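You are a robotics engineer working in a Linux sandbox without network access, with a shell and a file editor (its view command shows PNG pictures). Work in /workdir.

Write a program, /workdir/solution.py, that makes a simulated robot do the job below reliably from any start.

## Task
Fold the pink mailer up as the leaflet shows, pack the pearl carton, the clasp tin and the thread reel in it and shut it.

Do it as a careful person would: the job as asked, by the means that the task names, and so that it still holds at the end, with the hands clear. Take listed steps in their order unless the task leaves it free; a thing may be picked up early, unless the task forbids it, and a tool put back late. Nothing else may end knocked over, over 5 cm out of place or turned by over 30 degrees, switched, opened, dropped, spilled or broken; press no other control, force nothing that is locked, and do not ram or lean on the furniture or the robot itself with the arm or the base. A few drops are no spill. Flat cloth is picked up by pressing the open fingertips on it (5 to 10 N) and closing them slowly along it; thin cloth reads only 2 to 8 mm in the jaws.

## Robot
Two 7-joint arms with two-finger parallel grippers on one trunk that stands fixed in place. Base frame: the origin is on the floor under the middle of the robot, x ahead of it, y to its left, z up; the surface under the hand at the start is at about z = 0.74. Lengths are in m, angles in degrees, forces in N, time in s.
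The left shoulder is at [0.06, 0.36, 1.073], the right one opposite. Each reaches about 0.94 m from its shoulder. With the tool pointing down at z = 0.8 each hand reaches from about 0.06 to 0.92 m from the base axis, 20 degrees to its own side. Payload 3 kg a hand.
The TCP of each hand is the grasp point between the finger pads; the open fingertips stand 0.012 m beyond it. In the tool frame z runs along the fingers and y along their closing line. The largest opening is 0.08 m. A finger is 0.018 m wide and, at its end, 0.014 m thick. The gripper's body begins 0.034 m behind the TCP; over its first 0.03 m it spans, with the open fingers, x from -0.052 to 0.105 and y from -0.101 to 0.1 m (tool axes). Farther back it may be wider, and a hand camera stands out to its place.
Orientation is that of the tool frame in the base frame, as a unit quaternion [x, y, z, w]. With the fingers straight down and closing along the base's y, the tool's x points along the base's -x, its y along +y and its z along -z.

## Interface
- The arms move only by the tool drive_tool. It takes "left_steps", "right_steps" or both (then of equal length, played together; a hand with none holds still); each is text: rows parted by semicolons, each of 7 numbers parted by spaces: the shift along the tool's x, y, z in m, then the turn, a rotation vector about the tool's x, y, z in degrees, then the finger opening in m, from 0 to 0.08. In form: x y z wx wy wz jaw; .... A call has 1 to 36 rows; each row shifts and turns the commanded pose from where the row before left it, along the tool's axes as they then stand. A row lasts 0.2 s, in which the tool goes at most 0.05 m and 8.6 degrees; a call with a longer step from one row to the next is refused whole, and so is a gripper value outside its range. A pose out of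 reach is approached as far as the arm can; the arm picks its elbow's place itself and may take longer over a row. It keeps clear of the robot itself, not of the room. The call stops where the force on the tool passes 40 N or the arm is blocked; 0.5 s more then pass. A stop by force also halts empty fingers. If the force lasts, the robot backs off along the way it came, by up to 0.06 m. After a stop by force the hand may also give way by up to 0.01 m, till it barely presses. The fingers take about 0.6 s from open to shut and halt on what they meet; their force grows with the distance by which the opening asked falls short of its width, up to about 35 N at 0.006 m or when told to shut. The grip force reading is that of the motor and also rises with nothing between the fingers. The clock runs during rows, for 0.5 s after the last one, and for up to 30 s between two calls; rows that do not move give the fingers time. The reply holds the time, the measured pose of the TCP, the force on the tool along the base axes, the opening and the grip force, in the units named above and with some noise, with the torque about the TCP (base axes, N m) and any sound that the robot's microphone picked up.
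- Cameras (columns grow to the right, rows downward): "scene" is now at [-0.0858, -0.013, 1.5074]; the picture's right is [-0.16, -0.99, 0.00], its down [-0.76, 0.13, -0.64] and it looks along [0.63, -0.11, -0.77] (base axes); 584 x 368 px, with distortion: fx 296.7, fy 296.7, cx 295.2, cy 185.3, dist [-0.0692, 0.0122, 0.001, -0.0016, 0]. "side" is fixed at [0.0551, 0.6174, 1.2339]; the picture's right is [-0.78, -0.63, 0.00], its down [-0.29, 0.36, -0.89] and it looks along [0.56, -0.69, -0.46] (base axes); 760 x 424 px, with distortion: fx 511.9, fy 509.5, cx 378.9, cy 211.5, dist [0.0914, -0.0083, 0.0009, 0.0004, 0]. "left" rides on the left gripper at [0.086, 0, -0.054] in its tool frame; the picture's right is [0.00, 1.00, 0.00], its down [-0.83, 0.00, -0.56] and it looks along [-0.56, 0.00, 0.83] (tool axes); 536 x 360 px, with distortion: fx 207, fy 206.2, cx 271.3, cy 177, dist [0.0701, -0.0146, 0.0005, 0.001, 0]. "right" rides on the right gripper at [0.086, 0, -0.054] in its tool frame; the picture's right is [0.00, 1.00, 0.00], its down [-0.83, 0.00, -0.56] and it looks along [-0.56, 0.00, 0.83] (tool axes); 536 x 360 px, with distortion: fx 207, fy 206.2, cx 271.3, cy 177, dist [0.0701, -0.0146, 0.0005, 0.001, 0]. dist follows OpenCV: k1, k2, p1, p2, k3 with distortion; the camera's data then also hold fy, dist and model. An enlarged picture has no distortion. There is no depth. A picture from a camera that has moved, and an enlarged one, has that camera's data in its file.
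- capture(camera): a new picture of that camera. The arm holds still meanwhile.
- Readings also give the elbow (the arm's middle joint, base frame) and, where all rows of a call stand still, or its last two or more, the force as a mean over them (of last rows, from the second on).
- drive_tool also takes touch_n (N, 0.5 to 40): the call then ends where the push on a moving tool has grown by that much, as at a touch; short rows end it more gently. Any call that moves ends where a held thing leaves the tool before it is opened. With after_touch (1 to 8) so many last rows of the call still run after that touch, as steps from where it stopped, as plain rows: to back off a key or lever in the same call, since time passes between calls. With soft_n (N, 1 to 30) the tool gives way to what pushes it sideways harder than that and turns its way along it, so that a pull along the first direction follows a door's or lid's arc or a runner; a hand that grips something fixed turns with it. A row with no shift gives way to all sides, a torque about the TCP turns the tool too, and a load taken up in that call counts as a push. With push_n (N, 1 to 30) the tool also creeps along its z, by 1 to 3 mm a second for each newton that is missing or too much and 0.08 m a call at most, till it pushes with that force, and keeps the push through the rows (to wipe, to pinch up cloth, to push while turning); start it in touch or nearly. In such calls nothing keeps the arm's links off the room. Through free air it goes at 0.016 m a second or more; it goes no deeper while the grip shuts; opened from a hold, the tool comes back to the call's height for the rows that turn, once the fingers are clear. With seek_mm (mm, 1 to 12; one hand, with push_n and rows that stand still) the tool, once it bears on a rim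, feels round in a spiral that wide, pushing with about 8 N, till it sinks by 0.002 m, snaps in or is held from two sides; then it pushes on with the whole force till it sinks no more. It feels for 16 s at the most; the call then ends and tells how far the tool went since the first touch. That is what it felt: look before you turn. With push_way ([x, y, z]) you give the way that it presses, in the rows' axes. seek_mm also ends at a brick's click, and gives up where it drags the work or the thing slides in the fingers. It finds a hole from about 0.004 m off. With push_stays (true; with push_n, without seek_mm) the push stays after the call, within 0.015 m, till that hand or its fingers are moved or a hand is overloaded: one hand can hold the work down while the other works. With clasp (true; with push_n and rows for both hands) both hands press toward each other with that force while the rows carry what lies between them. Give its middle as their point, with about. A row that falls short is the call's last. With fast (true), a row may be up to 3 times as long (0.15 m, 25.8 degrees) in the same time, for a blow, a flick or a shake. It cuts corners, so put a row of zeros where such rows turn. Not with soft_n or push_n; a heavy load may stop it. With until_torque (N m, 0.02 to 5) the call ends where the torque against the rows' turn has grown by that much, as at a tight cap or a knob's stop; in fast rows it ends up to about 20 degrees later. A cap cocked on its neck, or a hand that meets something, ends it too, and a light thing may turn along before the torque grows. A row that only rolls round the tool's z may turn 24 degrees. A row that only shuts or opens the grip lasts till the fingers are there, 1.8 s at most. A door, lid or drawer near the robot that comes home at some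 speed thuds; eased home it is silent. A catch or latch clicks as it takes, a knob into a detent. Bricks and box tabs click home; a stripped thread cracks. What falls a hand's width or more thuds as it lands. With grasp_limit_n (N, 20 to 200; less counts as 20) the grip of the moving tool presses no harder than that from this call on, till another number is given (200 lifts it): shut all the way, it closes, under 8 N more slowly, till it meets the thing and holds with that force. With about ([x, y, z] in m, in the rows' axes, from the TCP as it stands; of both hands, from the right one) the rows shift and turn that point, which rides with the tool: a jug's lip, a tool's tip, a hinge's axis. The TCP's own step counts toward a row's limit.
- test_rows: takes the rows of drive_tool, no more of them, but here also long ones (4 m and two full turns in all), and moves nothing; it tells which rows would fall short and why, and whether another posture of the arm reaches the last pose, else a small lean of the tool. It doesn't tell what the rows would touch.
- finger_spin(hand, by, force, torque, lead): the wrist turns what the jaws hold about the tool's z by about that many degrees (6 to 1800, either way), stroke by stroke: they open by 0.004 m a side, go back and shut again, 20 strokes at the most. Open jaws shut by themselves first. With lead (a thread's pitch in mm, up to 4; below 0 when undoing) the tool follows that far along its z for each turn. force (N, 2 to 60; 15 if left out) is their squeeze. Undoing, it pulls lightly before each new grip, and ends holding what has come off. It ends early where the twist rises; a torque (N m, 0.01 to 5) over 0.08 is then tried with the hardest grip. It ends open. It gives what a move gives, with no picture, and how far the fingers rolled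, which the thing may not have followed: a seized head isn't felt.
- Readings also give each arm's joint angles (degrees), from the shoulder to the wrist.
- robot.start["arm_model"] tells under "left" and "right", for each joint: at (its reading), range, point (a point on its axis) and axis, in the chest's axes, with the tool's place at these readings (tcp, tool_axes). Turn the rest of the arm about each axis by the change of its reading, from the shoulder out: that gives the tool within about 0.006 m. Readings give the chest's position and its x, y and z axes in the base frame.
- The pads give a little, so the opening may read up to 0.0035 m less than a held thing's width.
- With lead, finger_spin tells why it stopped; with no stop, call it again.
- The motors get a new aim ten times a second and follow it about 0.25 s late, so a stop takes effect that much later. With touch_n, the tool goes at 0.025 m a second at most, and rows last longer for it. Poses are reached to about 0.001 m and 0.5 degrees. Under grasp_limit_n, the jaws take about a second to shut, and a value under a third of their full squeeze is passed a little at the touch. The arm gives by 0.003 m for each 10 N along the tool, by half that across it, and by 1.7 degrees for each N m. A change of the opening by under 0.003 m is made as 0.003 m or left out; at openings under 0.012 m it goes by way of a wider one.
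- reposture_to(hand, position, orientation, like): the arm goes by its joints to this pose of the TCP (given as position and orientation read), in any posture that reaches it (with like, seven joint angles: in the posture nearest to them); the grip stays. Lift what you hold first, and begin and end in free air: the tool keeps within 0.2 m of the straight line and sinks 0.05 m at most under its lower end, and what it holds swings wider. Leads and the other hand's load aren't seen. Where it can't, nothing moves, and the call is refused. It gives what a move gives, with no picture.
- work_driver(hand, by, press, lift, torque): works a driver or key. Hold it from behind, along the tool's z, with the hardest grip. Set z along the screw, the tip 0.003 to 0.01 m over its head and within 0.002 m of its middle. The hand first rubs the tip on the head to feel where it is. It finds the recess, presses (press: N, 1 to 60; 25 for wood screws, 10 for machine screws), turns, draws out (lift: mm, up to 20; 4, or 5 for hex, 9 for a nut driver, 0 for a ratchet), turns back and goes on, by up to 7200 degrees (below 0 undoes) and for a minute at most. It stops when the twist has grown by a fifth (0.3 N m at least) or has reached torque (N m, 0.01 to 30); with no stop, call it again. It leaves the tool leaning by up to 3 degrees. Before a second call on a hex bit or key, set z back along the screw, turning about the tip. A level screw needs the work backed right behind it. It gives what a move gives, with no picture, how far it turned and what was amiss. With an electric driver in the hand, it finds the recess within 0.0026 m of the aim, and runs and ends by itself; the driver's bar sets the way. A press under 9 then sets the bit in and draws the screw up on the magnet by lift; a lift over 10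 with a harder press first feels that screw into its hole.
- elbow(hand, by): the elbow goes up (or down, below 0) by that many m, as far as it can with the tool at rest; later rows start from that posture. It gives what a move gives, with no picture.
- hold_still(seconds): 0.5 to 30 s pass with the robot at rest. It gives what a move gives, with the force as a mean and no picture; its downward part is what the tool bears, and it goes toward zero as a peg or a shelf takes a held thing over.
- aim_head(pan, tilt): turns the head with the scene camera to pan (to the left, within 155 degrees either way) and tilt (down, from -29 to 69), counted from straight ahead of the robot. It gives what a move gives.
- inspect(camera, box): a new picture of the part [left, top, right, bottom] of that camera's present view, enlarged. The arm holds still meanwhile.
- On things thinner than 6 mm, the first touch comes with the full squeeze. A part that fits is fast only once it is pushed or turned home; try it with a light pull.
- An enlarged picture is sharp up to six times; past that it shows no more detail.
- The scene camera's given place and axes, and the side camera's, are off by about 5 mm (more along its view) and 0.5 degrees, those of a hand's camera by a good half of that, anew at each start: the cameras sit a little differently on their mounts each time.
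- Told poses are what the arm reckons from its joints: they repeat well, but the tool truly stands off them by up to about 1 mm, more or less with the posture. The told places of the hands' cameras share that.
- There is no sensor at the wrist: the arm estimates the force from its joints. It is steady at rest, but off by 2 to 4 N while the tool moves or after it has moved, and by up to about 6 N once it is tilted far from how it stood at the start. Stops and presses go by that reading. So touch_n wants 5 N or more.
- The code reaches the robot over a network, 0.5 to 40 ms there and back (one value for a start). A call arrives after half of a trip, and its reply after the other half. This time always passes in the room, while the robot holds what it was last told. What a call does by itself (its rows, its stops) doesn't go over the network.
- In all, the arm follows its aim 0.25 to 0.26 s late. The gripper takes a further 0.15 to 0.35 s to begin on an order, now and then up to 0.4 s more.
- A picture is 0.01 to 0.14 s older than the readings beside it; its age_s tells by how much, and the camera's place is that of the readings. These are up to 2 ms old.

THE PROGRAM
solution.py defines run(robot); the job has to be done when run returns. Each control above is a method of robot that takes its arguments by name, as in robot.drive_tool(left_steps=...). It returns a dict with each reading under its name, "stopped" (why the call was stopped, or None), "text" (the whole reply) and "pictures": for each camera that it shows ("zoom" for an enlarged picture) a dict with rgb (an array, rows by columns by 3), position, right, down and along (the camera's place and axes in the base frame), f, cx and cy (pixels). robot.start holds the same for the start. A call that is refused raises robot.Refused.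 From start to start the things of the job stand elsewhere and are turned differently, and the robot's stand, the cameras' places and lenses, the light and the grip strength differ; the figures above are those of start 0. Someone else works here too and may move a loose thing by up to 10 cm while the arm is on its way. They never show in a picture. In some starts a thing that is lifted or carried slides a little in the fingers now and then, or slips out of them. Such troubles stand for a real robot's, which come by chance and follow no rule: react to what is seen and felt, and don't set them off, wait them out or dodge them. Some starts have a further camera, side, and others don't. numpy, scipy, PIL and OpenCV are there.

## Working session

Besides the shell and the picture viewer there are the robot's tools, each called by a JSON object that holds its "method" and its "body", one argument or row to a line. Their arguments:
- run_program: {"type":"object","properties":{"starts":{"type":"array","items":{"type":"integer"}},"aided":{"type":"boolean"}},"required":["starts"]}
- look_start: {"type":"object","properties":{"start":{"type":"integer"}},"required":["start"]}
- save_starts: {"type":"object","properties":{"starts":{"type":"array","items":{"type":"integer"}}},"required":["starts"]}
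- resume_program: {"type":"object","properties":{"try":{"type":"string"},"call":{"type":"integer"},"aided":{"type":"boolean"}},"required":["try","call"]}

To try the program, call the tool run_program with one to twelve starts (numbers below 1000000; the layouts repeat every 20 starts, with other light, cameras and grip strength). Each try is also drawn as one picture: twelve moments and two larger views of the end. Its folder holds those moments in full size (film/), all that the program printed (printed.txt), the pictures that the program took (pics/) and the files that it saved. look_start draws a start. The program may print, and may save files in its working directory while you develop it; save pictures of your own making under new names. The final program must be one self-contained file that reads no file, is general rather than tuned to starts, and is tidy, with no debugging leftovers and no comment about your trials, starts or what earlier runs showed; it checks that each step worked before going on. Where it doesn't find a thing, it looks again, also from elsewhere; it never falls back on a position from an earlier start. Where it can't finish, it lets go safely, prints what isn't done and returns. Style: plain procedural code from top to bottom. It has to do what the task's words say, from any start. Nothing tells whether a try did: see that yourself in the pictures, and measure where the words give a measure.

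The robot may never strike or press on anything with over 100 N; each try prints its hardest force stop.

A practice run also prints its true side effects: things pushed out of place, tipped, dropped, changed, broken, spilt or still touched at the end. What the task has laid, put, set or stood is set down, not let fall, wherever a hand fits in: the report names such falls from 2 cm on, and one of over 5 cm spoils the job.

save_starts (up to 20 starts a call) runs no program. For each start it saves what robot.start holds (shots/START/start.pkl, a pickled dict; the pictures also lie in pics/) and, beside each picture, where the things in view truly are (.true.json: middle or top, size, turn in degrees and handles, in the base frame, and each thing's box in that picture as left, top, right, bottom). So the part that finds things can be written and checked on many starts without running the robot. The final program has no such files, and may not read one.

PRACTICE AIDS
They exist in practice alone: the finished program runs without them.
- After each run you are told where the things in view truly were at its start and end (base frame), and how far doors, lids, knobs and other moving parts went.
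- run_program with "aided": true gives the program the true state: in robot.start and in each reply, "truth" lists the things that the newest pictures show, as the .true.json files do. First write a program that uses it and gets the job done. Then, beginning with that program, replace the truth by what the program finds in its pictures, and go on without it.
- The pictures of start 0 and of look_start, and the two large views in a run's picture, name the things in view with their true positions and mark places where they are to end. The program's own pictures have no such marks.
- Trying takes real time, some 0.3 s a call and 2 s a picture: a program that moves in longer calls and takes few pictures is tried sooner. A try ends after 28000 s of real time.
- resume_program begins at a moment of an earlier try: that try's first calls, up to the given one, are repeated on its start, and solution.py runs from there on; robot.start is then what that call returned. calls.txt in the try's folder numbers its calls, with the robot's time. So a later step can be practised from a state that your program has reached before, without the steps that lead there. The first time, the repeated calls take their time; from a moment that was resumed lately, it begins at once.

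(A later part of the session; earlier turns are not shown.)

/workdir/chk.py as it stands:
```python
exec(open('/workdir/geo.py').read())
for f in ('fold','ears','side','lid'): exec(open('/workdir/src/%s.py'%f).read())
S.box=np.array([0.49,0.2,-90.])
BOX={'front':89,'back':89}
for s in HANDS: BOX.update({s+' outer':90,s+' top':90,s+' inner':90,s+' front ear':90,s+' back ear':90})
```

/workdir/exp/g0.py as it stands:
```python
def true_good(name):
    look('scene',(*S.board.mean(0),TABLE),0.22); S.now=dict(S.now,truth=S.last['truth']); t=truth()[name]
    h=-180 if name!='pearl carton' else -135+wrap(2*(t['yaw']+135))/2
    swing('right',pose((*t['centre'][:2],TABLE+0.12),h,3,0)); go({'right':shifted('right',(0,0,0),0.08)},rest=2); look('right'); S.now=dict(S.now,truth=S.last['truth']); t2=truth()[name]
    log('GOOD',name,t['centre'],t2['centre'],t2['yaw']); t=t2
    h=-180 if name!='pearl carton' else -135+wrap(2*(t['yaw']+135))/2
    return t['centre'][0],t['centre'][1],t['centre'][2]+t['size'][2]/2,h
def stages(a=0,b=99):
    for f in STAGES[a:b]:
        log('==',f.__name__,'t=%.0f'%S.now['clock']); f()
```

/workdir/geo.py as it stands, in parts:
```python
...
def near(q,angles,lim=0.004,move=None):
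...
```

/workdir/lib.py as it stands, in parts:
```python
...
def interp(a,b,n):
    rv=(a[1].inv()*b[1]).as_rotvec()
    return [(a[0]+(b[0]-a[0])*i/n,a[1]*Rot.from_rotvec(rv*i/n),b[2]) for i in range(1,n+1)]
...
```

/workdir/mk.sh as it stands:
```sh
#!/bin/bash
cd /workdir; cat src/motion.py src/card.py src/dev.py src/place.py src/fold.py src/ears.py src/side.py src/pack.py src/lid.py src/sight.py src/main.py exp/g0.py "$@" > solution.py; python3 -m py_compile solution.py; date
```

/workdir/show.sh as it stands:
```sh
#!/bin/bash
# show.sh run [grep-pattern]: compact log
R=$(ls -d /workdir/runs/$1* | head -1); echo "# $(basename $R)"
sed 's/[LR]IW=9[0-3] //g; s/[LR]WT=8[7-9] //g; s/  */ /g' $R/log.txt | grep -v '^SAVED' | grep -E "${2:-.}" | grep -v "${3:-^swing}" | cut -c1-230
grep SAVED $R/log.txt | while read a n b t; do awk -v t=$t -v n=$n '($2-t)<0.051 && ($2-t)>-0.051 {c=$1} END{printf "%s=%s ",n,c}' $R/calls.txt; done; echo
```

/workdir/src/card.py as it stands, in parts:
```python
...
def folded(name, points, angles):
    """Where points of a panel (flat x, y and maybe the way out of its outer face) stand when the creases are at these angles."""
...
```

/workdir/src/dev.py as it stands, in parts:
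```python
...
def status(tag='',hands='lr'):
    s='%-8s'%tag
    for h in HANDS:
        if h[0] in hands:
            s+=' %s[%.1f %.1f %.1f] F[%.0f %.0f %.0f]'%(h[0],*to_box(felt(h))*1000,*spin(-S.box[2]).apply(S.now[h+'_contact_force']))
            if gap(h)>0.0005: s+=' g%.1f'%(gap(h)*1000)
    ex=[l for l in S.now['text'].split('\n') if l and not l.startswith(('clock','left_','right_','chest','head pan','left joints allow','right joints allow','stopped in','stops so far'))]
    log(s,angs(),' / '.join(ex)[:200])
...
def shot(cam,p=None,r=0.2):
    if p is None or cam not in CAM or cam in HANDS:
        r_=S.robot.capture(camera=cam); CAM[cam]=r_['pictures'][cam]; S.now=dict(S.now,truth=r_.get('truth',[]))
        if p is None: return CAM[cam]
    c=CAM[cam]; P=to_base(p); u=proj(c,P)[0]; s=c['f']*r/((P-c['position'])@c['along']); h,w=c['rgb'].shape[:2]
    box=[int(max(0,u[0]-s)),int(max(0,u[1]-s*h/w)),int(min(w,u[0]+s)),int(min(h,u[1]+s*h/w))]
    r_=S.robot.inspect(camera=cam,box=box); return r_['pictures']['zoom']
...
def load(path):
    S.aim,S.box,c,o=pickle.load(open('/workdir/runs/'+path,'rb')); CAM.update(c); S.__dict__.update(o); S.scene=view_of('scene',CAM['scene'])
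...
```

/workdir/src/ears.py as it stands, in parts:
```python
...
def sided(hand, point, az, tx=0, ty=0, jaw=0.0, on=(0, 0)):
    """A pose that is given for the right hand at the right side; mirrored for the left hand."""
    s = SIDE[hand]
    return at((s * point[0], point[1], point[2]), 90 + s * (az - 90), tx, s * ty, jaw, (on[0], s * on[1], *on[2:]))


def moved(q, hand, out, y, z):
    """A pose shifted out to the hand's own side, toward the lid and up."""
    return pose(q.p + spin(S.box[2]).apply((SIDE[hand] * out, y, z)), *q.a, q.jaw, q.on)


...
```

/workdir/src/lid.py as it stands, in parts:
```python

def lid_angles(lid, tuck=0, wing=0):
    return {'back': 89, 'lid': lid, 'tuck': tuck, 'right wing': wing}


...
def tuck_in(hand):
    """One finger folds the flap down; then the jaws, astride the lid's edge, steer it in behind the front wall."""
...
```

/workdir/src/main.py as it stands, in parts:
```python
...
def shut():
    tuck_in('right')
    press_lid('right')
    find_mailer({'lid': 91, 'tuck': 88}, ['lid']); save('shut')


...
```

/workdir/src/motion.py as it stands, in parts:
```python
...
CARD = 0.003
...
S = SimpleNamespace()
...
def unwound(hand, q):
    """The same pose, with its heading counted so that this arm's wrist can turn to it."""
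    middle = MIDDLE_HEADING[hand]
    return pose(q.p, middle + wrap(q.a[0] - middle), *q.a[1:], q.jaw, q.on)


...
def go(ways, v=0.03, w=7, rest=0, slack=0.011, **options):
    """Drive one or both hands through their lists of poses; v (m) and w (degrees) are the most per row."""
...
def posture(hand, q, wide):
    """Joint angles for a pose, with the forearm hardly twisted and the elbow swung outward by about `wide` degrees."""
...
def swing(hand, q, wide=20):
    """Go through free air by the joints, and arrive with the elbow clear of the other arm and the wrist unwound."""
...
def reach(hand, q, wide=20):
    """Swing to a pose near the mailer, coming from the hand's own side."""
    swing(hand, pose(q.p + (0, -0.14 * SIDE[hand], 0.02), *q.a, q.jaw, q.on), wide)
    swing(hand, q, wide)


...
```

```bash
cd /workdir && ls runs | tail -8; ls runs/085_start0 runs/085_start0/pics | head -80; cat geo.py | head -80; cat last.sh mont.py; ./show.sh 085_start0 | tail -60
```

```text
082_start0
083_start0
084_start0
084_start10
084_start15
085_start0
085_start10
085_start15
runs/085_start0:
calls.txt
film
film.png
log.txt
pics
printed.txt
solution.py
state_ear1.pkl
state_front.pkl
state_left.pkl
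state_lid.pkl
state_packed.pkl
state_placed.pkl
state_right.pkl
state_set.pkl
state_shut.pkl
state_wings.pkl

runs/085_start0/pics:
000_left.json
000_left.png
000_right.json
000_right.png
000_scene.json
000_scene.png
000_side.json
000_side.png
002_scene.json
002_scene.png
006_zoom.json
006_zoom.png
016_zoom.json
016_zoom.png
027_zoom.json
027_zoom.png
028_scene.json
028_scene.png
029_zoom.json
029_zoom.png
032_right.json
032_right.png
036_right.json
036_right.png
039_right.json
039_right.png
042_zoom.json
042_zoom.png
059_zoom.json
059_zoom.png
094_zoom.json
094_zoom.png
140_zoom.json
140_zoom.png
165_zoom.json
165_zoom.png
226_zoom.json
226_zoom.png
280_zoom.json
280_zoom.png
281_zoom.json
281_zoom.png
284_right.json
284_right.png
293_zoom.json
293_zoom.png
296_right.json
296_right.png
305_zoom.json
305_zoom.png
308_right.json
308_right.png
317_zoom.json
317_zoom.png
318_zoom.json
318_zoom.png
358_zoom.json
358_zoom.png
372_zoom.json
372_zoom.png
exec(open('/workdir/kin.py').read()); exec(open('/workdir/src/card.py').read())
def _pts(poly):
    P=np.array(poly); lo,hi=P.min(0),P.max(0)
    g=np.stack(np.meshgrid(np.arange(lo[0],hi[0],.004),np.arange(lo[1],hi[1],.004)),-1).reshape(-1,2); g=g[[cv2.pointPolygonTest((P*1000).astype(np.float32),tuple(map(float,u*1000)),False)>0 for u in g]]
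    e=[a+(b-a)*t for a,b in zip(P,np.roll(P,-1,0)) for t in np.linspace(0,1,int(np.linalg.norm(b-a)/.0015)+2)]
    return np.r_[g,e]
PTS={n:_pts(p[3]) for n,p in PANELS.items()}
def boxes(jaw):
    g=jaw/2; B={}
    for s,n in ((1,'+'),(-1,'-')):
        for nm,h0,h1,t,w in (('tip',0,.02,.012,.0087),('mid',.02,.027,.016,.009),('mid2',.027,.034,.021,.0095),('kn',.034,.046,.026,.0105)):
            B[nm+n]=((-w,min(s*g,s*(g+t)),TIP-h1),(w,max(s*g,s*(g+t)),TIP-h0))
    B['body']=((-.022,-.101,TIP-.06),(.022,.101,TIP-.046)); B['body2']=((-.031,-.101,TIP-.125),(.031,.101,TIP-.06))
    B['block']=((-.052,-.022,TIP-.1),(0,.022,TIP-.062)); B['cam']=((.03,-.025,TIP-.1),(.105,.025,TIP-.058)); B['wrist']=((-.045,-.045,TIP-.3),(.045,.045,TIP-.11))
    return B
def near(q,angles,lim=0.004,move=None):
    p,turn=tcp_of(q); out=[]
    B=boxes(q.jaw)
    for n,P in PTS.items():
        W=folded(n,P,angles)
        if move: W=move(W)
        L=turn.inv().apply(to_base(W)-p)
        best={}
        for b,(lo,hi) in B.items():
            d=np.maximum(np.array(lo)-L,L-np.array(hi)); sdf=(np.linalg.norm(np.maximum(d,0),axis=1)+np.minimum(d.max(1),0)).min()-CARD/2
            k=b.rstrip('2+-').replace('mid2','mid')
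            if sdf<lim: best[k]=min(best.get(k,1),sdf)
        if best: out.append(''.join(w[0] for w in n.split()).upper()+(':' if len(n.split())>1 else n[1]+':')+','.join('%s%.0f'%(k,v*1000) for k,v in best.items()))
    zl=min((p+turn.apply([[x,y,z] for x in (lo[0],hi[0]) for y in (lo[1],hi[1]) for z in (lo[2],hi[2])]))[:,2].min() for b,(lo,hi) in B.items() if b[:3] not in('tip','mid','kn+','kn-'))-TABLE
    return ' '.join(out)+' z%.0f'%(zl*1000)
def corner(q,n):
    """same pose with `on` = tip corner that stands furthest along -n (mailer frame)"""
    d=turn_of(q.a).inv().apply(spin(S.box[2]).apply(n)); q.on=np.array([-np.sign(d[0])*HALF,-np.sign(d[1])*(0.012+q.jaw/2),TIP]); return q
def cloud(angles,move=None):
    C={n:folded(n,P,angles) for n,P in PTS.items()}
    return {n:to_base(move(W) if move else W) for n,W in C.items()}
def margin(q,C,touch=(),skip=()):
    p,turn=tcp_of(q); B=boxes(q.jaw); names=[n for n in C if n not in skip]
    L=turn.inv().apply(np.concatenate([C[n] for n in names])-p); T=np.concatenate([np.full(len(C[n]),n in touch) for n in names]); m=1
    for b,(lo,hi) in B.items():
        d=np.maximum(np.array(lo)-L,L-np.array(hi)); s=np.linalg.norm(np.maximum(d,0),axis=1)+np.minimum(d.max(1),0)-CARD/2
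        m=min(m,(s+T*(0.1 if b[:3]=='tip' else 0.005 if b[:2] in('mi','kn') else 0)).min())
    zl=min((p+turn.apply([[x,y,z] for x in (lo[0],hi[0]) for y in (lo[1],hi[1]) for z in (lo[2],hi[2])]))[:,2].min() for b,(lo,hi) in B.items() if b[:3] not in('tip','mid','kn+','kn-'))-TABLE
    return min(m,zl-0.008)
def hands(a,b):
    def c(q):
        t,turn=tcp_of(q);x,y,z=turn.as_matrix().T
        return [(t-.25*z,t-.12*z,.048),(t-.065*z-.073*y,t-.065*z+.073*y,.031),(t-.065*z+.088*x,t-.1*z+.04*x,.02),(t-.07*z-.033*x,t-.075*z-.033*x,.02),(t,t-.04*z,.015)]
    return min(segd(u,v) for u in c(a) for v in c(b))
#!/bin/bash
R=$(ls -dt /workdir/runs/* | head -1); echo $R
sed 's/[LR]IW=9[0-3] //g; s/[LR]WT=8[7-9] //g' $R/log.txt 2>/dev/null
grep SAVED $R/log.txt | while read a n b t; do awk -v t=$t -v n=$n '($2-t)<0.051 && ($2-t)>-0.051 {c=$1} END{print "state",n,"= call",c}' $R/calls.txt; done
F=$(ls $R/pics/*zoom.png 2>/dev/null| tail -${3:-12}); [ -n "$F" ] && python3 /workdir/mont.py /workdir/pics/a.png ${1:-3} ${2:-560} $F
import cv2,sys,numpy as np,glob
def mont(files,out,cols=3,w=None,rot=False,label=True):
    ims=[]
    for f in files:
        i=cv2.imread(f)
        if rot: i=cv2.rotate(i,cv2.ROTATE_180)
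        ims.append(i)
    w=w or max(i.shape[1] for i in ims)
    ims=[cv2.resize(i,(w,int(i.shape[0]*w/i.shape[1])),interpolation=cv2.INTER_AREA if i.shape[1]>w else cv2.INTER_CUBIC) for i in ims]
    h=max(i.shape[0] for i in ims)
    rows=(len(ims)+cols-1)//cols
    M=np.zeros((rows*h,cols*w,3),np.uint8)
    for k,i in enumerate(ims):
        if label:
            cv2.putText(i,files[k].split('/')[-1][:-4],(3,14),0,0.5,(0,0,0),3);cv2.putText(i,files[k].split('/')[-1][:-4],(3,14),0,0.5,(0,255,255),1)
        M[k//cols*h:k//cols*h+i.shape[0],k%cols*w:k%cols*w+w]=i
    cv2.imwrite(out,M)
if __name__=='__main__':
    mont(sys.argv[4:],sys.argv[1],int(sys.argv[2]),int(sys.argv[3]) or None)
up r[40.3 -54.4 46.2] F[-0 -1 3] g2.9 BW=76 FW=90 M(1 0 2 y0 t0) RLW=-8 
most BW=66 FW=88 LBE=127 M(0 1 2 y0 t0) 
rest BW=66 FW=88 LBE=74 M(0 0 2 y0 t0) 
LOOK 0.86 [489.7 197.6 -90.3] err [1.3 1.4 0.3] F 85/nan B 67/nan L -1/nan LBE 74/nan
== right_side t=329
brace l[-74.2 -49.2 23.5] F[-2 0 8] g2.9 BW=87 FW=92 LBE=74 M(1 2 2 y0 t0) 
brace l[-73.0 -50.4 23.3] F[-4 2 6] g2.9 BW=89 FW=93 LBE=79 M(2 0 2 y0 t0) 
most BW=89 FW=92 LBE=81 M(1 0 2 y0 t0) RFE=138 RLW=-8 
rest BW=89 FW=92 LBE=81 M(1 0 2 y0 t0) RFE=82 
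most BW=89 FW=93 LBE=80 M(1 0 2 y0 t0) RBE=135 RFE=111 RLW=-8 
rest BW=89 FW=93 LBE=80 M(1 0 2 y0 t0) RFE=106 RLW=-8 
under l[-72.9 -31.5 68.0] F[-3 -0 10] g2.9 r[224.2 -19.5 38.0] F[2 -1 -0] BW=89 FW=93 LBE=80 LOW=3 M(2 6 25 y0 t26) 
a90 l[-72.9 -51.7 23.5] F[-4 -1 5] g2.9 r[88.1 -29.5 134.8] F[1 -2 1] FW=93 LBE=80 M(1 0 2 y0 t0) RFE=102 RIW=6 RLW=-8 ROW=87 RWT=8 
p110 l[-73.2 -52.4 23.3] F[-3 -2 8] g2.9 r[38.3 -0.3 58.2] F[0 -0 4] g79.4 FW=92 LBE=80 M(1 0 2 y0 t0) RIW=42 RLW=-8 RWT=66 
squeeze l[-73.3 -51.4 23.7] F[-6 -2 9] g2.9 r[84.7 1.1 25.0] F[-0 -0 -1] g9.3 BW=88 FW=91 LBE=78 M(-0 1 2 y0 t1) RIW=112 RWT=68 
press r[84.0 1.8 21.2] F[4 -3 16] g9.3 BW=85 FW=83 LBE=78 M(-1 3 1 y0 t0) RIW=107 RWT=73 
open r[82.8 1.9 20.6] F[1 -1 11] g20.3 BW=85 FW=83 LBE=78 M(-1 3 1 y0 t0) RIW=100 RWT=80 heard: click, click
home r[82.4 2.1 20.5] F[1 -3 16] g20.3 BW=89 FW=88 M(-1 3 1 y-1 t0) RIW=99 RLW=-8 RWT=80 
LOOK 0.84 [491. 197.4 -91.3] err [2. 1.6 0.3] L -1/nan
== left_side t=472
hold r[55.0 -56.4 41.6] F[-1 -2 1] g2.9 BW=89 FW=88 LBE=74 M(-1 0 2 y0 t0) RIW=99 RLW=-8 RWT=80 
most BW=89 FW=88 LBE=74 LFE=141 M(-1 -1 2 y0 t0) RIW=99 RWT=80 
rest BW=89 FW=88 LFE=83 M(-1 0 2 y0 t0) RIW=99 RLW=-8 RWT=80 
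most BW=89 FW=88 LBE=136 LFE=84 M(-1 0 2 y0 t0) RIW=99 RWT=80 
rest BW=89 FW=88 LFE=84 M(-1 0 2 y0 t0) RIW=99 RWT=80 
under l[-224.2 -19.7 38.2] F[-4 -1 -1] r[55.0 -27.0 85.5] F[1 -1 1] g2.9 BW=89 FW=88 M(-1 6 26 y0 t25) RIW=99 RLW=-8 RWT=80 
a90 l[-88.4 -29.3 134.8] F[-5 0 0] r[55.2 -55.7 42.1] F[-0 -0 2] g2.9 FW=88 LIW=6 LOW=87 LWT=7 M(0 1 2 y0 t1) RIW=99 RWT=80 
p110 l[-38.5 -0.6 56.9] F[-2 -1 1] g79.4 r[55.3 -55.8 42.0] F[-0 0 2] g2.9 FW=88 LIW=10 LWT=96 M(0 1 2 y0 t0) RIW=99 RWT=80 
squeeze l[-84.5 2.1 25.0] F[-5 0 2] g9.1 r[205.2 -89.0 117.8] F[-1 -2 0] g39.9 BW=87 FW=87 LIW=110 LWT=70 M(0 1 2 y0 t0) RIW=99 RWT=80 
press l[-85.9 3.5 21.5] F[-8 -4 22] g10.8 BW=87 FW=87 LIW=108 LWT=70 M(-2 2 2 y0 t0) RIW=99 RWT=80 
open l[-84.7 3.5 19.3] F[-4 -3 14] g20.3 BW=89 FW=89 M(-1 2 1 y0 t0) RIW=99 RWT=80 heard: click, click
home l[-84.6 3.6 19.2] F[-5 -6 23] g20.3 BW=89 FW=89 LWT=90 M(-1 2 1 y0 t0) RIW=99 RWT=80 
LOOK 0.78 [492.5 197.2 -91.3] err [0.5 0.8 0.3] L 1/nan
== pack_all t=605
GOOD pearl carton [0.628, -0.228, 0.759] [0.628, -0.228, 0.759] -80.0
grip r[421.8 145.1 19.2] F[-1 -1 2] g48.8 M(-1 0 1 y0 t0) RIW=99 RLW=-8 RWT=80 
low r[-30.0 -0.5 22.5] F[0 -1 -0] g48.8 BW=89 FW=89 M(-1 0 1 y0 t0) RIW=99 
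GOOD clasp tin [0.549, -0.242, 0.758] [0.549, -0.242, 0.758] -84.0
grip r[437.8 66.0 17.4] F[-1 -1 0] g47.5 M(-6 -1 1 y0 t0) RIW=99 RLW=-8 RWT=80 
low r[31.1 0.3 22.1] F[-1 -2 1] g47.5 BW=89 FW=89 M(0 -0 1 y1 t0) RIW=99 RWT=80 
GOOD thread reel [0.469, -0.242, 0.758] [0.469, -0.242, 0.758] -84.0
grip r[440.0 -14.0 16.7] F[-1 -1 2] g46.7 M(5 -0 1 y0 t0) RIW=99 RLW=-8 RWT=80 
low r[-27.8 0.2 30.7] F[-1 -0 2] g46.7 BW=89 FW=89 M(5 -0 1 y0 t0) RIW=99 RWT=80 
LOOK 0.81 [491.2 195.5 -91.2] err [0.8 0.5 0.2]
== fold_flaps t=681
hold l[-55.2 -54.9 41.2] F[-4 -2 -1] g2.9 BW=89 FW=89 M(-0 -2 2 y0 t0) RIW=99 
t41 BW=89 FW=89 M(-0 -2 2 y0 t0) RIW=99 
most r[49.7 38.9 123.5] F[1 -2 -0] g11.2 FW=89 M(-1 -1 2 y1 t0) RLW=164 RWT=80 TF=41 
rest BW=90 FW=89 M(-0 -2 2 y0 t0) RLW=98 RWT=80 
hold r[84.5 -30.0 45.8] F[-0 -1 0] g9.5 BW=90 FW=89 M(-0 -2 1 y0 t0) RIW=100 RLW=98 RWT=80 
most l[-49.5 38.8 123.5] F[-1 -3 -1] g12.5 FW=89 LLW=163 M(-0 -1 2 y0 t0) RIW=101 RLW=98 RWT=80 TF=41 
rest BW=90 FW=89 LLW=96 M(-0 -2 2 y0 t0) RIW=101 RLW=98 RWT=80 
LOOK 0.87 [489. 195.6 -92. ] err [-0. 0.4 1. ] L -1/nan T 45/nan LW 96/96 RW 162/98
== shut t=801
l8 r[0.2 10.0 151.5] F[-0 -3 4] g40.9 BW=90 FW=89 L=9 LLW=96 M(-0 -0 1 y1 t0) RIW=101 RLW=98 RWT=79 TF=114 
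l56 r[-0.2 -37.2 88.0] F[2 -3 5] g37.2 FW=90 L=61 LLW=96 M(-1 15 1 y-0 t0) RIW=101 RLW=98 RWT=78 TF=95 
l64 r[-0.2 -39.3 74.9] F[1 -2 4] g37.0 FW=90 L=71 LLW=96 M(-1 19 1 y-0 t0) RIW=101 RLW=98 RWT=78 TF=85 
down r[-0.8 -11.9 69.5] F[7 -4 22] g35.5 FW=91 L=87 LLW=96 M(-2 18 1 y-0 t0) RIW=101 RLW=98 RWT=78 TF=38 
LOOK 0.83 [500.9 194.5 -93. ] err [ 1.1 1.5 -0. ] L 175/nan
placed=34 front=46 set=71 lid=110 ear1=132 right=186 left=236 packed=270 wings=309 shut=322 
```

View /workdir/start0/pics/000_scene.png

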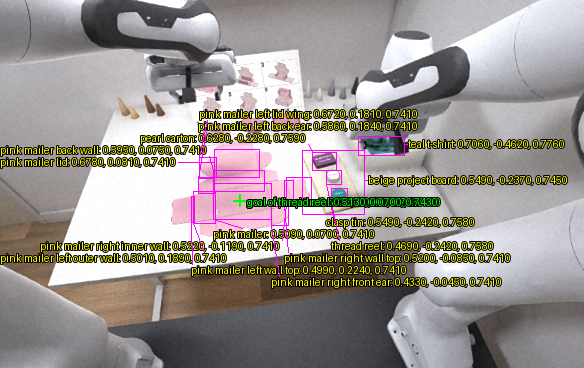

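```bash
cd /workdir && ls pics | head -60; ls exp | tail -30; ./show.sh 083_start0; cat runs/083_start0/printed.txt | tail -5; grep -n "def tuck_in" -A16 runs/083_start0/solution.py; grep -n "astride_lid" -l runs/*/solution.py
```

```text
a.png
b.png
m1.png
m2.png
all.py
e1.py
e10.py
e11.py
e12.py
e13.py
e14.py
e2.py
e3.py
e4.py
e5.py
e6.py
e7.py
e8.py
e9.py
f1.py
f2.py
g0.py
g1.py
g2.py
g3.py
g4.py
g5.py
g6.py
g7.py
g8.py
h1.py
# 083_start0
t103 r[-0.4 19.9 165.7] F[0 -2 6] g55.9 BW=90 L=3 LLW=98 M(0 0 1 y0 t0) RLW=96 TF=96 
l8 r[-0.2 9.8 151.5] F[0 -2 4] g40.9 BW=90 FW=89 L=10 LLW=98 M(0 1 1 y0 t0) RLW=96 TF=113 
l28 r[-0.6 -16.3 130.5] F[1 -1 4] g40.3 BW=91 FW=90 L=27 LLW=98 M(-1 5 1 y0 t0) RLW=96 TF=112 
l46 r[-0.1 -32.3 104.2] F[0 -2 4] g40.7 BW=91 FW=90 L=46 LLW=98 M(0 6 1 y0 t0) RLW=96 TF=112 
l56 r[0.0 -38.3 88.0] F[0 -1 4] g40.5 BW=91 FW=90 L=57 LLW=98 M(0 8 1 y0 t0) RLW=96 TF=108 
l64 r[-0.4 -39.8 76.4] F[-2 0 4] g40.1 BW=91 FW=89 L=66 LLW=98 M(-1 10 1 y0 t0) RLW=96 TF=105 
l74 r[0.0 -7.8 86.4] F[1 -1 4] g39.9 BW=91 FW=89 L=72 LLW=98 M(-1 8 1 y0 t0) RLW=96 TF=103 
l80 r[0.4 -8.7 78.9] F[1 -1 4] g39.7 BW=91 FW=89 L=78 LLW=98 M(-1 7 1 y0 t0) RLW=96 TF=100 
l86 r[-0.3 -9.2 72.6] F[1 -2 3] g39.7 BW=91 FW=89 L=85 LLW=98 M(-2 7 1 y0 t0) RLW=96 TF=94 
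l90 r[0.2 -9.8 68.4] F[0 -0 4] g39.7 BW=91 FW=89 L=90 LLW=98 M(-1 6 1 y0 t0) RLW=96 TF=89 
l93 r[0.1 -9.5 66.6] F[3 -2 8] g39.3 BW=91 FW=89 L=92 LLW=98 M(-2 6 1 y0 t0) RLW=96 TF=88 
l96 r[-0.1 -9.3 66.0] F[5 -3 14] g39.0 BW=91 FW=89 L=92 LLW=98 M(-2 6 1 y0 t0) RLW=96 TF=88 
off r[0.3 -10.9 130.2] F[0 -1 0] g39.7 BW=91 FW=89 L=92 LLW=98 M(-2 6 1 y0 t0) RLW=96 TF=88 
end BW=91 FW=89 L=92 LLW=98 M(-2 6 1 y0 t0) RLW=96 TF=88 
in=276 down=283 
772:def tuck_in(hand):
773-    """One finger folds the flap down; then the jaws, astride the lid's edge, steer it in behind the front wall."""
774-    def finger(lid, tuck, jaw=0.04):
775-        outer = 0.012 * (tuck < 80)
776-        spot = folded('tuck', (0, 0.2585 + outer, CARD / 2), lid_angles(lid, tuck))[0]
777-        return sided(hand, spot, 0, 0, np.interp(lid, (20, 60), (-10, 26)), jaw, (0, jaw / 2 + outer))
778-    swing(hand, moved(finger(0, 40, 0.056), hand, 0.2, 0, 0.04))
779-    go({hand: [moved(finger(0, 40, 0.056), hand, 0, 0, up) for up in (0.04, 0.01)]}, v=0.02, rest=2)
780-    go({hand: [finger(0, tuck, 0.056) for tuck in (40, 53, 66, 79, 92, 103)]}, v=0.005)
781-    status('t103', hand[0])
782-    go({hand: [finger(8 * f, 103 + 12 * f, 0.056 - 0.016 * f) for f in np.linspace(0, 1, 16)]})
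783-    status('l8', hand[0])
784-    for lids in ((16, 22, 28), (34, 40, 46), (51, 56), (60, 64)):
785-        go({hand: [finger(lid, 117) for lid in lids]}, v=0.004, w=4)
786-        status('l%d' % lids[-1], hand[0])
787-    save('in')
788-
runs/078_start0/solution.py
runs/079_start0/solution.py
runs/080_start0/solution.py
runs/081_start0/solution.py
runs/082_start0/solution.py
```

View /workdir/runs/083_start0/film.png

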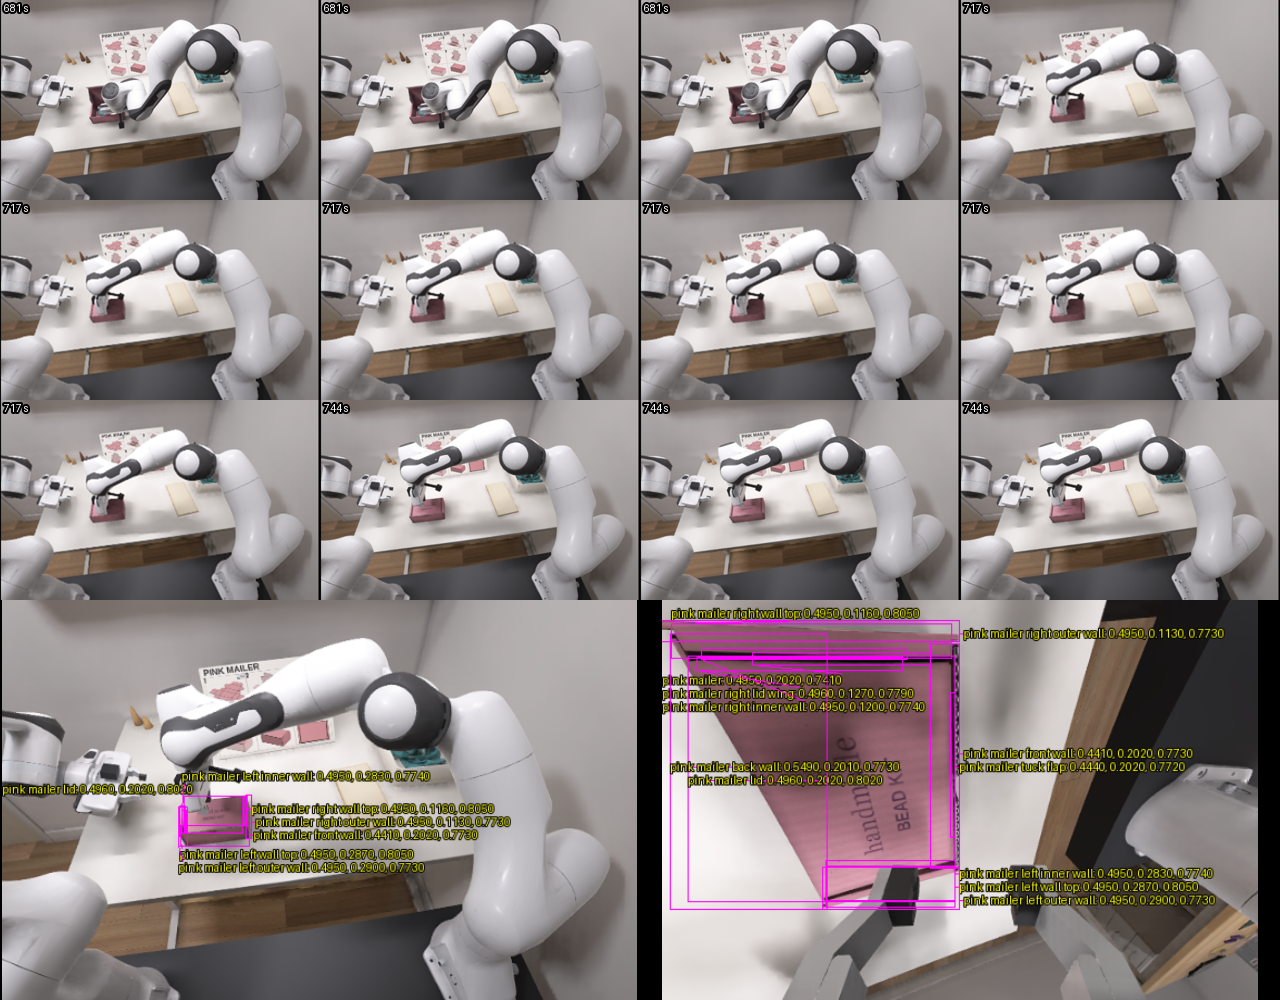

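```bash
cd /workdir && python3 - <<'E'
s=open('src/lid.py').read()
s=s[:s.index('def tuck_in')]+'''def tuck_in(hand, lid, tuck):
    """One finger folds the flap down; then the jaws, astride the lid's edge, steer it in behind the front wall."""
    def finger(lid, tuck, up=0.0):
        outer = 0.012 * (tuck + lid < 45)
        spot = folded('tuck', (0, 0.2606 + outer, CARD / 2 + up), lid_angles(lid, tuck))[0]
        return sided(hand, spot, 0, 0, max(lid, 15) - LID_SLANT, LID_JAW, (0, LID_JAW / 2 + outer))
    swing(hand, moved(finger(lid, tuck, 0.04), hand, 0.2, 0, 0.01))
    go({hand: [finger(lid, tuck, up) for up in (0.04, 0.012)]}, v=0.02, rest=2)
    go({hand: [finger(lid, angle) for angle in np.linspace(tuck, 100, 6)] + [finger(max(lid, 12), 112)]}, v=0.005)
    status('l12', hand[0])
    for lids in ((18, 24, 30), (36, 42, 48), (52, 56), (60, 64)):
        go({hand: [finger(angle, 114) for angle in lids if angle > lid] or finger(lid, 114)}, v=0.004, w=4)
        status('l%d' % lids[-1], hand[0])


def press_lid(hand):
    """The finger on the lid stays there and presses it home, while the hand tilts the other one over the front wall."""
    def finger(lid, r, jaw=0.08):
        spot = folded('lid', (0, 0.117 + r, CARD / 2), lid_angles(lid))[0]
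        return sided(hand, spot, 0, 0, np.interp(lid, (64, 80), (9, -10)), jaw, (0, -jaw / 2))
    go({hand: [finger(lid, 0.034, min(LID_JAW + 0.001 * (lid - 64), 0.08)) for lid in range(65, 81)]})
    status('l80', hand[0])
    go({hand: [finger(lid, 0.034) for lid in range(82, 97, 2)]}, rest=5)
    status('l96', hand[0])
    go({hand: [finger(75, 0.034), finger(80, 0.07)]}, v=0.005)
    status('off', hand[0])
    go({hand: finger(96, 0.07)}, v=0.003, rest=10)
    status('down', hand[0])
    go({hand: [finger(86, 0.07), moved(finger(86, 0.07), hand, 0, 0, 0.03)]}, v=0.004)
    go({hand: moved(finger(86, 0.07), hand, 0.12, 0, 0.08)})
    status('end', hand[0])
'''
s=s.replace('def lid_angles','LID_JAW = 0.066\nLID_SLANT = 55\n\n\ndef lid_angles',1)
open('src/lid.py','w').write(s)
s=open('src/main.py').read()
s=s.replace("tuck_in('right')\n    press_lid('right')","tuck_in('left', 0, 41)\n    press_lid('left')")
open('src/main.py','w').write(s)
E
cat > /tmp/t.py <<'E'
exec(open('/workdir/chk.py').read())
W={'left wing':97,'right wing':97}
def finger(lid, tuck, up=0.0,hand='left'):
    outer = 0.012 * (tuck + lid < 45)
    spot = folded('tuck', (0, 0.2606 + outer, CARD / 2 + up), lid_angles(lid, tuck))[0]
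    return sided(hand, spot, 0, 0, max(lid, 15) - LID_SLANT, LID_JAW, (0, LID_JAW / 2 + outer))
for bx in ((0.49,0.2,-90),(0.525,0.27,-90)):
  S.box=np.array(bx)
  for l,t in ((0,41),(0,53),(0,76),(0,100),(12,112),(18,114),(30,114),(48,114),(56,114),(64,114)):
    q=finger(l,t); print(l,t,near(q,{**BOX,**W,'lid':l,'tuck':t},0.008),np.round(posture('left',unwound('left',q),20)))
E
python3 /tmp/t.py; sed -n 1,40p kin.py
```

```text
0 41 Tu:tip0 z150 [-16.  34.  36.  98.  -6.  92. -67.]
0 53 Tu:tip0 z143 [-16.  34.  36. 100.  -6.  90. -67.]
0 76 Tu:tip0 z130 [-17.  34.  36. 102.  -6.  88. -67.]
0 100 Tu:tip0 z114 [-16.  35.  35. 103.  -6.  86. -67.]
12 112 Li:tip3,body8 Tu:tip0,mid6,body8 z96 [-17.  34.  35. 107.  -6.  82. -67.]
18 114 Li:tip1,body7 Tu:tip0,mid4,kn7,body7 z96 [-19.  33.  37. 112.  -7.  78. -66.]
30 114 Li:tip1,body7 Tu:tip0,mid4,kn7,body7 z111 [-27.  26.  45. 124. -12.  61. -63.]
48 114 Li:tip1,body7 Tu:tip0,mid4,kn7,body7 z129 [-35.  20.  52. 140. -23.  37. -54.]
56 114 Li:tip1,body7 Tu:tip0,mid4,kn7,body7 z131 [-32.  17.  48. 146. -31.  25. -47.]
64 114 Fr:tip6 Li:tip1,body7 Tu:tip0,mid4,kn7,body7 z108 [-17.  14.  31. 149. -44.  13. -34.]
0 41 Tu:tip0 z150 [-18.  37.  32.  92.  -9.  96. -73.]
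0 53 Tu:tip0 z143 [-19.  37.  33.  94.  -9.  94. -72.]
0 76 Tu:tip0 z130 [-20.  37.  33.  96. -10.  92. -72.]
0 100 Tu:tip0 z114 [-19.  38.  32.  97. -10.  90. -72.]
12 112 Li:tip3,body8 Tu:tip0,mid6,body8 z96 [-20.  37.  33. 102. -10.  86. -72.]
18 114 Li:tip1,body7 Tu:tip0,mid4,kn7,body7 z96 [-22.  35.  34. 106. -11.  81. -72.]
30 114 Li:tip1,body7 Tu:tip0,mid4,kn7,body7 z111 [-30.  28.  41. 120. -15.  65. -69.]
48 114 Li:tip1,body7 Tu:tip0,mid4,kn7,body7 z129 [-40.  21.  48. 137. -24.  38. -63.]
56 114 Li:tip1,body7 Tu:tip0,mid4,kn7,body7 z131 [-38.  18.  45. 143. -31.  26. -57.]
64 114 Fr:tip6 Li:tip1,body7 Tu:tip0,mid4,kn7,body7 z108 [-23.  16.  28. 147. -39.  13. -49.]
import numpy as np,pickle
from scipy.spatial.transform import Rotation as Rot
exec(open('/workdir/src/motion.py').read())
np.set_printoptions(precision=3,suppress=True,linewidth=200)
M=pickle.load(open('/workdir/shots/0/start.pkl','rb'))['arm_model']
def fk(h,q):
    m=M[h]; R=np.eye(3); t=np.array([0,0,1.073]); P=[];A=[]
    for i in range(7):
        p=np.array(m['point'][i]);a=np.array(m['axis'][i]);P.append(R@p+t);A.append(R@a)
        r=Rot.from_rotvec(a*np.radians(q[i]-m['at'][i])).as_matrix()
        t=t+R@(p-r@p);R=R@r
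    return np.array(P),np.array(A),R@np.array(m['tcp'])+t,R@np.array(m['tool_axes']).T
S.model=M; S.now={'chest position':[0,0,1.073]}
def ik(h,ps,sw=0):
    ps=unwound(h,ps); q=posture(h,ps,sw); return q,np.linalg.norm(arm_at(h,q)[1]-tcp_of(ps)[0])*5
def swivel(h,q,P=None):
    if P is None:P=fk(h,q)[0]
    u=P[4]-P[0];u/=np.linalg.norm(u);e=P[3]-P[0];up=np.array([0,0,1.])-u*u[2];up/=np.linalg.norm(up)
    return np.degrees(np.arctan2(SIDE[h]*e@np.cross(u,up),e@up))
def caps(h,q):
    P,A,t,R=fk(h,q);x,y,z=R.T;b=A[5]*SIDE[h];f=P[4]-P[3];f/=np.linalg.norm(f)
    return {'upper':(P[0],P[3],.065),'fore':(P[3],P[4]-.2*f,.06),'bulge':(P[4]-.16*f+.06*b,P[4]+.08*b,.048),'w6':(P[4]+.08*b,P[4],.05),'w7':(t-.25*z,t-.12*z,.048),
      'hand':(t-.065*z-.073*y,t-.065*z+.073*y,.031),'cam':(t-.065*z+.088*x,t-.1*z+.04*x,.02),'block':(t-.07*z-.033*x,t-.075*z-.033*x,.02),'fing':(t,t-.04*z,.015)}
def segd(a,b):
    s=np.linspace(0,1,25)[:,None];U=a[0]+s*(a[1]-a[0]);V=b[0]+s*(b[1]-b[0])
    return np.linalg.norm(U[:,None]-V[None],axis=2).min()-a[2]-b[2]
def clear(ql,qr):
    L,R=caps('left',ql),caps('right',qr)
    d=sorted((segd(a,b),i,j) for i,a in L.items() for j,b in R.items())
    return '%.0f %s-%s'%(d[0][0]*1000,d[0][1],d[0][2])
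def pair(pl,pr,sws=((0,0),(25,0),(0,25),(25,25)),show=False):
    o=[]
    for a,b in sws:
        (ql,c1),(qr,c2)=ik('left',pl,a),ik('right',pr,b)
        o.append(clear(ql,qr)+('!' if max(c1,c2)>0.01 else ''))
        if show: print(np.round(ql),np.round(qr))
    return ' | '.join(o)
```

```bash
cd /workdir && cat > exp/h2.py <<'E'
def job():
    if S.now['clock']>700:
        load('085_start0/state_wings.pkl'); stages(8)
    else:
        load('085_start0/state_right.pkl'); hand='right'
        astride = lambda x, z, jaw: sided(hand, (x, 0.002, z), -90, jaw=jaw)
        shot('scene',(0.06,0,0.04),0.08)
        reach(hand, astride(0.0845,0.11,0.02)); go({hand:astride(0.0845,0.1,0.02)},rest=3); shot('right')
        go({hand:astride(0.0845,0.026,0.02)},v=0.01)
        for z in (0.018,0.015,0.012,0.010,0.008):
            go({hand:astride(0.0845,z,0.02)},v=0.002,rest=3,slack=0.02); status('z%.0f'%(z*1000),'r')
        go({hand:astride(0.0845,0.014,0.02)},v=0.002); go({hand:astride(0.0845,0.014,0.006)},rest=6);  status('sq','r')
        go({hand:astride(0.0845,0.014,0.02)},rest=4);  status('op','r')
        go({hand:astride(0.0845,0.1,0.02)},v=0.01);  status('up','r')
E
./mk.sh exp/h2.py
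```

```text
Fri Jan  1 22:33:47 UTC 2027
```

{"method": "resume_program", "body": {
  "try": "085_start0",
  "call": 309,
  "aided": true
}}

```text
start 0: the program ran to its end; ended at 836 s after 15 calls; force stops 4, the hardest at 77 N; side effects: none; picture: runs/086_start0/film.png
truly, at the start (base frame, m): pink mailer middle [0.509, 0.07, 0.741], turned -86.0 degrees; pearl carton middle [0.628, -0.228, 0.759], turned -80.0 degrees; pink mailer inside top [0.513, 0.07, 0.743], turned -86.0 degrees; clasp tin middle [0.549, -0.242, 0.758], turned -84.0 degrees; thread reel middle [0.469, -0.242, 0.758], turned -84.0 degrees; beige project board middle [0.549, -0.237, 0.745], turned -84.0 degrees; pink mailer right inner wall middle [0.522, -0.119, 0.741], turned to 0.0 degrees (shut 90.0, open 0.0); pink mailer back wall middle [0.595, 0.075, 0.741], turned to -0.0 degrees (shut 90.0, open 0.0); pink mailer left back ear middle [0.586, 0.184, 0.741], turned to 0.0 degrees (shut 90.0, open 0.0); pink mailer right wall top middle [0.52, -0.085, 0.741], turned to 0.0 degrees (shut 90.0, open 0.0); pink mailer left lid wing middle [0.672, 0.181, 0.741], turned to 0.0 degrees (shut 90.0, open 0.0); pink mailer left outer wall middle [0.501, 0.189, 0.741], turned to -0.0 degrees (shut 90.0, open 0.0); pink mailer lid middle [0.678, 0.081, 0.741], turned to -0.0 degrees (shut 90.0, open 0.0); teal t-shirt middle [0.706, -0.462, 0.776], its own corners (two of the hem, then the upper outer ends) [[0.71, -0.541, 0.745], [0.702, -0.469, 0.745], [0.804, -0.412, 0.745], [0.629, -0.516, 0.745]], the middle of its top edge [0.729, -0.378, 0.749], 20% lying open; pink mailer left wall top middle [0.499, 0.224, 0.741], turned to 0.0 degrees (shut 90.0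, open 0.0); pink mailer right front ear middle [0.433, -0.045, 0.741], turned to -0.0 degrees (shut 90.0, open 0.0)
truly, at the end (base frame, m): pink mailer middle [0.337, 0.311, 0.794], turned -37.0 degrees; pearl carton middle [0.502, 0.241, 0.749], turned 174.0 degrees; pink mailer inside top [0.339, 0.314, 0.791], turned -37.0 degrees; clasp tin middle [0.493, 0.166, 0.748], turned -85.0 degrees; thread reel middle [0.502, 0.239, 0.766], turned -90.0 degrees; beige project board middle [0.549, -0.237, 0.745], turned -84.0 degrees; pink mailer tuck flap middle [0.465, 0.482, 0.747], turned to 0.6 degrees (shut 90.0, open 0.0); pink mailer left lid wing middle [0.337, 0.478, 0.743], turned to 1.4 degrees (shut 90.0, open 0.0); pink mailer lid middle [0.418, 0.418, 0.745], turned to 0.1 degrees (shut 90.0, open 0.0); pink mailer right lid wing middle [0.498, 0.358, 0.745], turned to -7.2 degrees (shut 90.0, open 0.0); pink mailer front wall middle [0.341, 0.319, 0.862], turned to 76.7 degrees (shut 90.0, open 0.0); pink mailer left front ear middle [0.253, 0.383, 0.859], turned to -0.7 degrees (shut 90.0, open 0.0); pink mailer right inner wall middle [0.463, 0.297, 0.819], turned to 62.9 degrees (shut 90.0, open 0.0); pink mailer left back ear middle [0.292, 0.404, 0.764], turned to 73.1 degrees (shut 90.0, open 0.0); pink mailer right front ear middle [0.418, 0.276, 0.843], turned to 85.7 degrees (shut 90.0, open 0.0); pink mailer back wall middle [0.368, 0.351, 0.744], turned to 71.5 degrees (shut 90.0, open 0.0)
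truly, parts that move: pink mailer right inner wall turns from 90 (shut) to 0 (open) degrees: 0 at the start, 0 to 111.8 on the way, 62.9 at the end; pink mailer back wall turns from 90 (shut) to 0 (open) degrees: -0 at the start, -0 to 136.8 on the way, 71.5 at the end; pink mailer left back ear turns from 90 (shut) to 0 (open) degrees: 0 at the start, -1.2 to 126.1 on the way, 73.1 at the end; pink mailer right wall top turns from 90 (shut) to 0 (open) degrees: 0 at the start, -0.1 to 74.3 on the way, 38.6 at the end; pink mailer left lid wing turns from 90 (shut) to 0 (open) degrees: 0 at the start, -1.4 to 1.7 on the way, 1.4 at the end; pink mailer left outer wall turns from 90 (shut) to 0 (open) degrees: -0 at the start, -0 to 2.7 on the way, -0 at the end; pink mailer lid turns from 90 (shut) to 0 (open) degrees: -0 at the start, -0.9 to 10.2 on the way, 0.1 at the end; pink mailer left wall top turns from 90 (shut) to 0 (open) degrees: 0 at the start, 0 to 1.2 on the way, 0.7 at the end
```

{"method": "resume_program", "body": {
  "try": "085_start0",
  "call": 186,
  "aided": true
}}

```text
start 0: the program ran to its end; ended at 478 s after 9 calls; force stops 0; side effects: mailer front is still touched; picture: runs/087_start0/film.png
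truly, at the start (base frame, m): pink mailer middle [0.509, 0.07, 0.741], turned -86.0 degrees; pearl carton middle [0.628, -0.228, 0.759], turned -80.0 degrees; pink mailer inside top [0.513, 0.07, 0.743], turned -86.0 degrees; clasp tin middle [0.549, -0.242, 0.758], turned -84.0 degrees; thread reel middle [0.469, -0.242, 0.758], turned -84.0 degrees; beige project board middle [0.549, -0.237, 0.745], turned -84.0 degrees; pink mailer right inner wall middle [0.522, -0.119, 0.741], turned to 0.0 degrees (shut 90.0, open 0.0); pink mailer back wall middle [0.595, 0.075, 0.741], turned to -0.0 degrees (shut 90.0, open 0.0); pink mailer left back ear middle [0.586, 0.184, 0.741], turned to 0.0 degrees (shut 90.0, open 0.0); pink mailer right wall top middle [0.52, -0.085, 0.741], turned to 0.0 degrees (shut 90.0, open 0.0); pink mailer left lid wing middle [0.672, 0.181, 0.741], turned to 0.0 degrees (shut 90.0, open 0.0); pink mailer left outer wall middle [0.501, 0.189, 0.741], turned to -0.0 degrees (shut 90.0, open 0.0); pink mailer lid middle [0.678, 0.081, 0.741], turned to -0.0 degrees (shut 90.0, open 0.0); teal t-shirt middle [0.706, -0.462, 0.776], its own corners (two of the hem, then the upper outer ends) [[0.71, -0.541, 0.745], [0.702, -0.469, 0.745], [0.804, -0.412, 0.745], [0.629, -0.516, 0.745]], the middle of its top edge [0.729, -0.378, 0.749], 20% lying open; pink mailer left wall top middle [0.499, 0.224, 0.741], turned to 0.0 degrees (shut 90.0, open 0.0); pink mailer right front ear middle [0.433, -0.045, 0.741], turned to -0.0 degrees (shut 90.0, open 0.0)
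truly, at the end (base frame, m): pink mailer middle [0.388, 0.092, 0.794], turned -77.0 degrees; pearl carton middle [0.628, -0.228, 0.759], turned -80.0 degrees; pink mailer inside top [0.391, 0.093, 0.79], turned -77.0 degrees; clasp tin middle [0.549, -0.242, 0.758], turned -84.0 degrees; thread reel middle [0.469, -0.242, 0.758], turned -84.0 degrees; pink mailer lid middle [0.514, 0.121, 0.749], turned to -0.7 degrees (shut 90.0, open 0.0); pink mailer back wall middle [0.433, 0.103, 0.744], turned to 78.6 degrees (shut 90.0, open 0.0); pink mailer right inner wall middle [0.474, 0.011, 0.811], turned to 64.5 degrees (shut 90.0, open 0.0); pink mailer front wall middle [0.404, 0.096, 0.852], turned to 92.7 degrees (shut 90.0, open 0.0); pink mailer tuck flap middle [0.592, 0.139, 0.754], turned to 1.0 degrees (shut 90.0, open 0.0); pink mailer right back ear middle [0.45, 0.015, 0.767], turned to 80.2 degrees (shut 90.0, open 0.0); pink mailer left lid wing middle [0.492, 0.219, 0.749], turned to 0.6 degrees (shut 90.0, open 0.0); pink mailer right lid wing middle [0.537, 0.024, 0.746], turned to -7.2 degrees (shut 90.0, open 0.0); pink mailer left back ear middle [0.409, 0.191, 0.766], turned to 73.6 degrees (shut 90.0, open 0.0); pink mailer right front ear middle [0.427, 0.013, 0.829], turned to 88.2 degrees (shut 90.0, open 0.0); pink mailer right outer wall middle [0.436, -0.007, 0.8], turned to 51.8 degrees (shut 90.0, open 0.0)
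truly, parts that move: pink mailer right inner wall turns from 90 (shut) to 0 (open) degrees: 0 at the start, 0 to 111.8 on the way, 64.5 at the end; pink mailer back wall turns from 90 (shut) to 0 (open) degrees: -0 at the start, -0 to 136.8 on the way, 78.6 at the end; pink mailer left back ear turns from 90 (shut) to 0 (open) degrees: 0 at the start, -1.2 to 126.1 on the way, 73.6 at the end; pink mailer right wall top turns from 90 (shut) to 0 (open) degrees: 0 at the start, -0.1 to 74.3 on the way, 40.9 at the end; pink mailer left lid wing turns from 90 (shut) to 0 (open) degrees: 0 at the start, -1.4 to 0.6 on the way, 0.6 at the end; pink mailer left outer wall turns from 90 (shut) to 0 (open) degrees: -0 at the start, -0 to 2.7 on the way, 0.3 at the end; pink mailer lid turns from 90 (shut) to 0 (open) degrees: -0 at the start, -0.9 to 10.2 on the way, -0.7 at the end; pink mailer left wall top turns from 90 (shut) to 0 (open) degrees: 0 at the start, 0 to 0.7 on the way, 0.7 at the end
```

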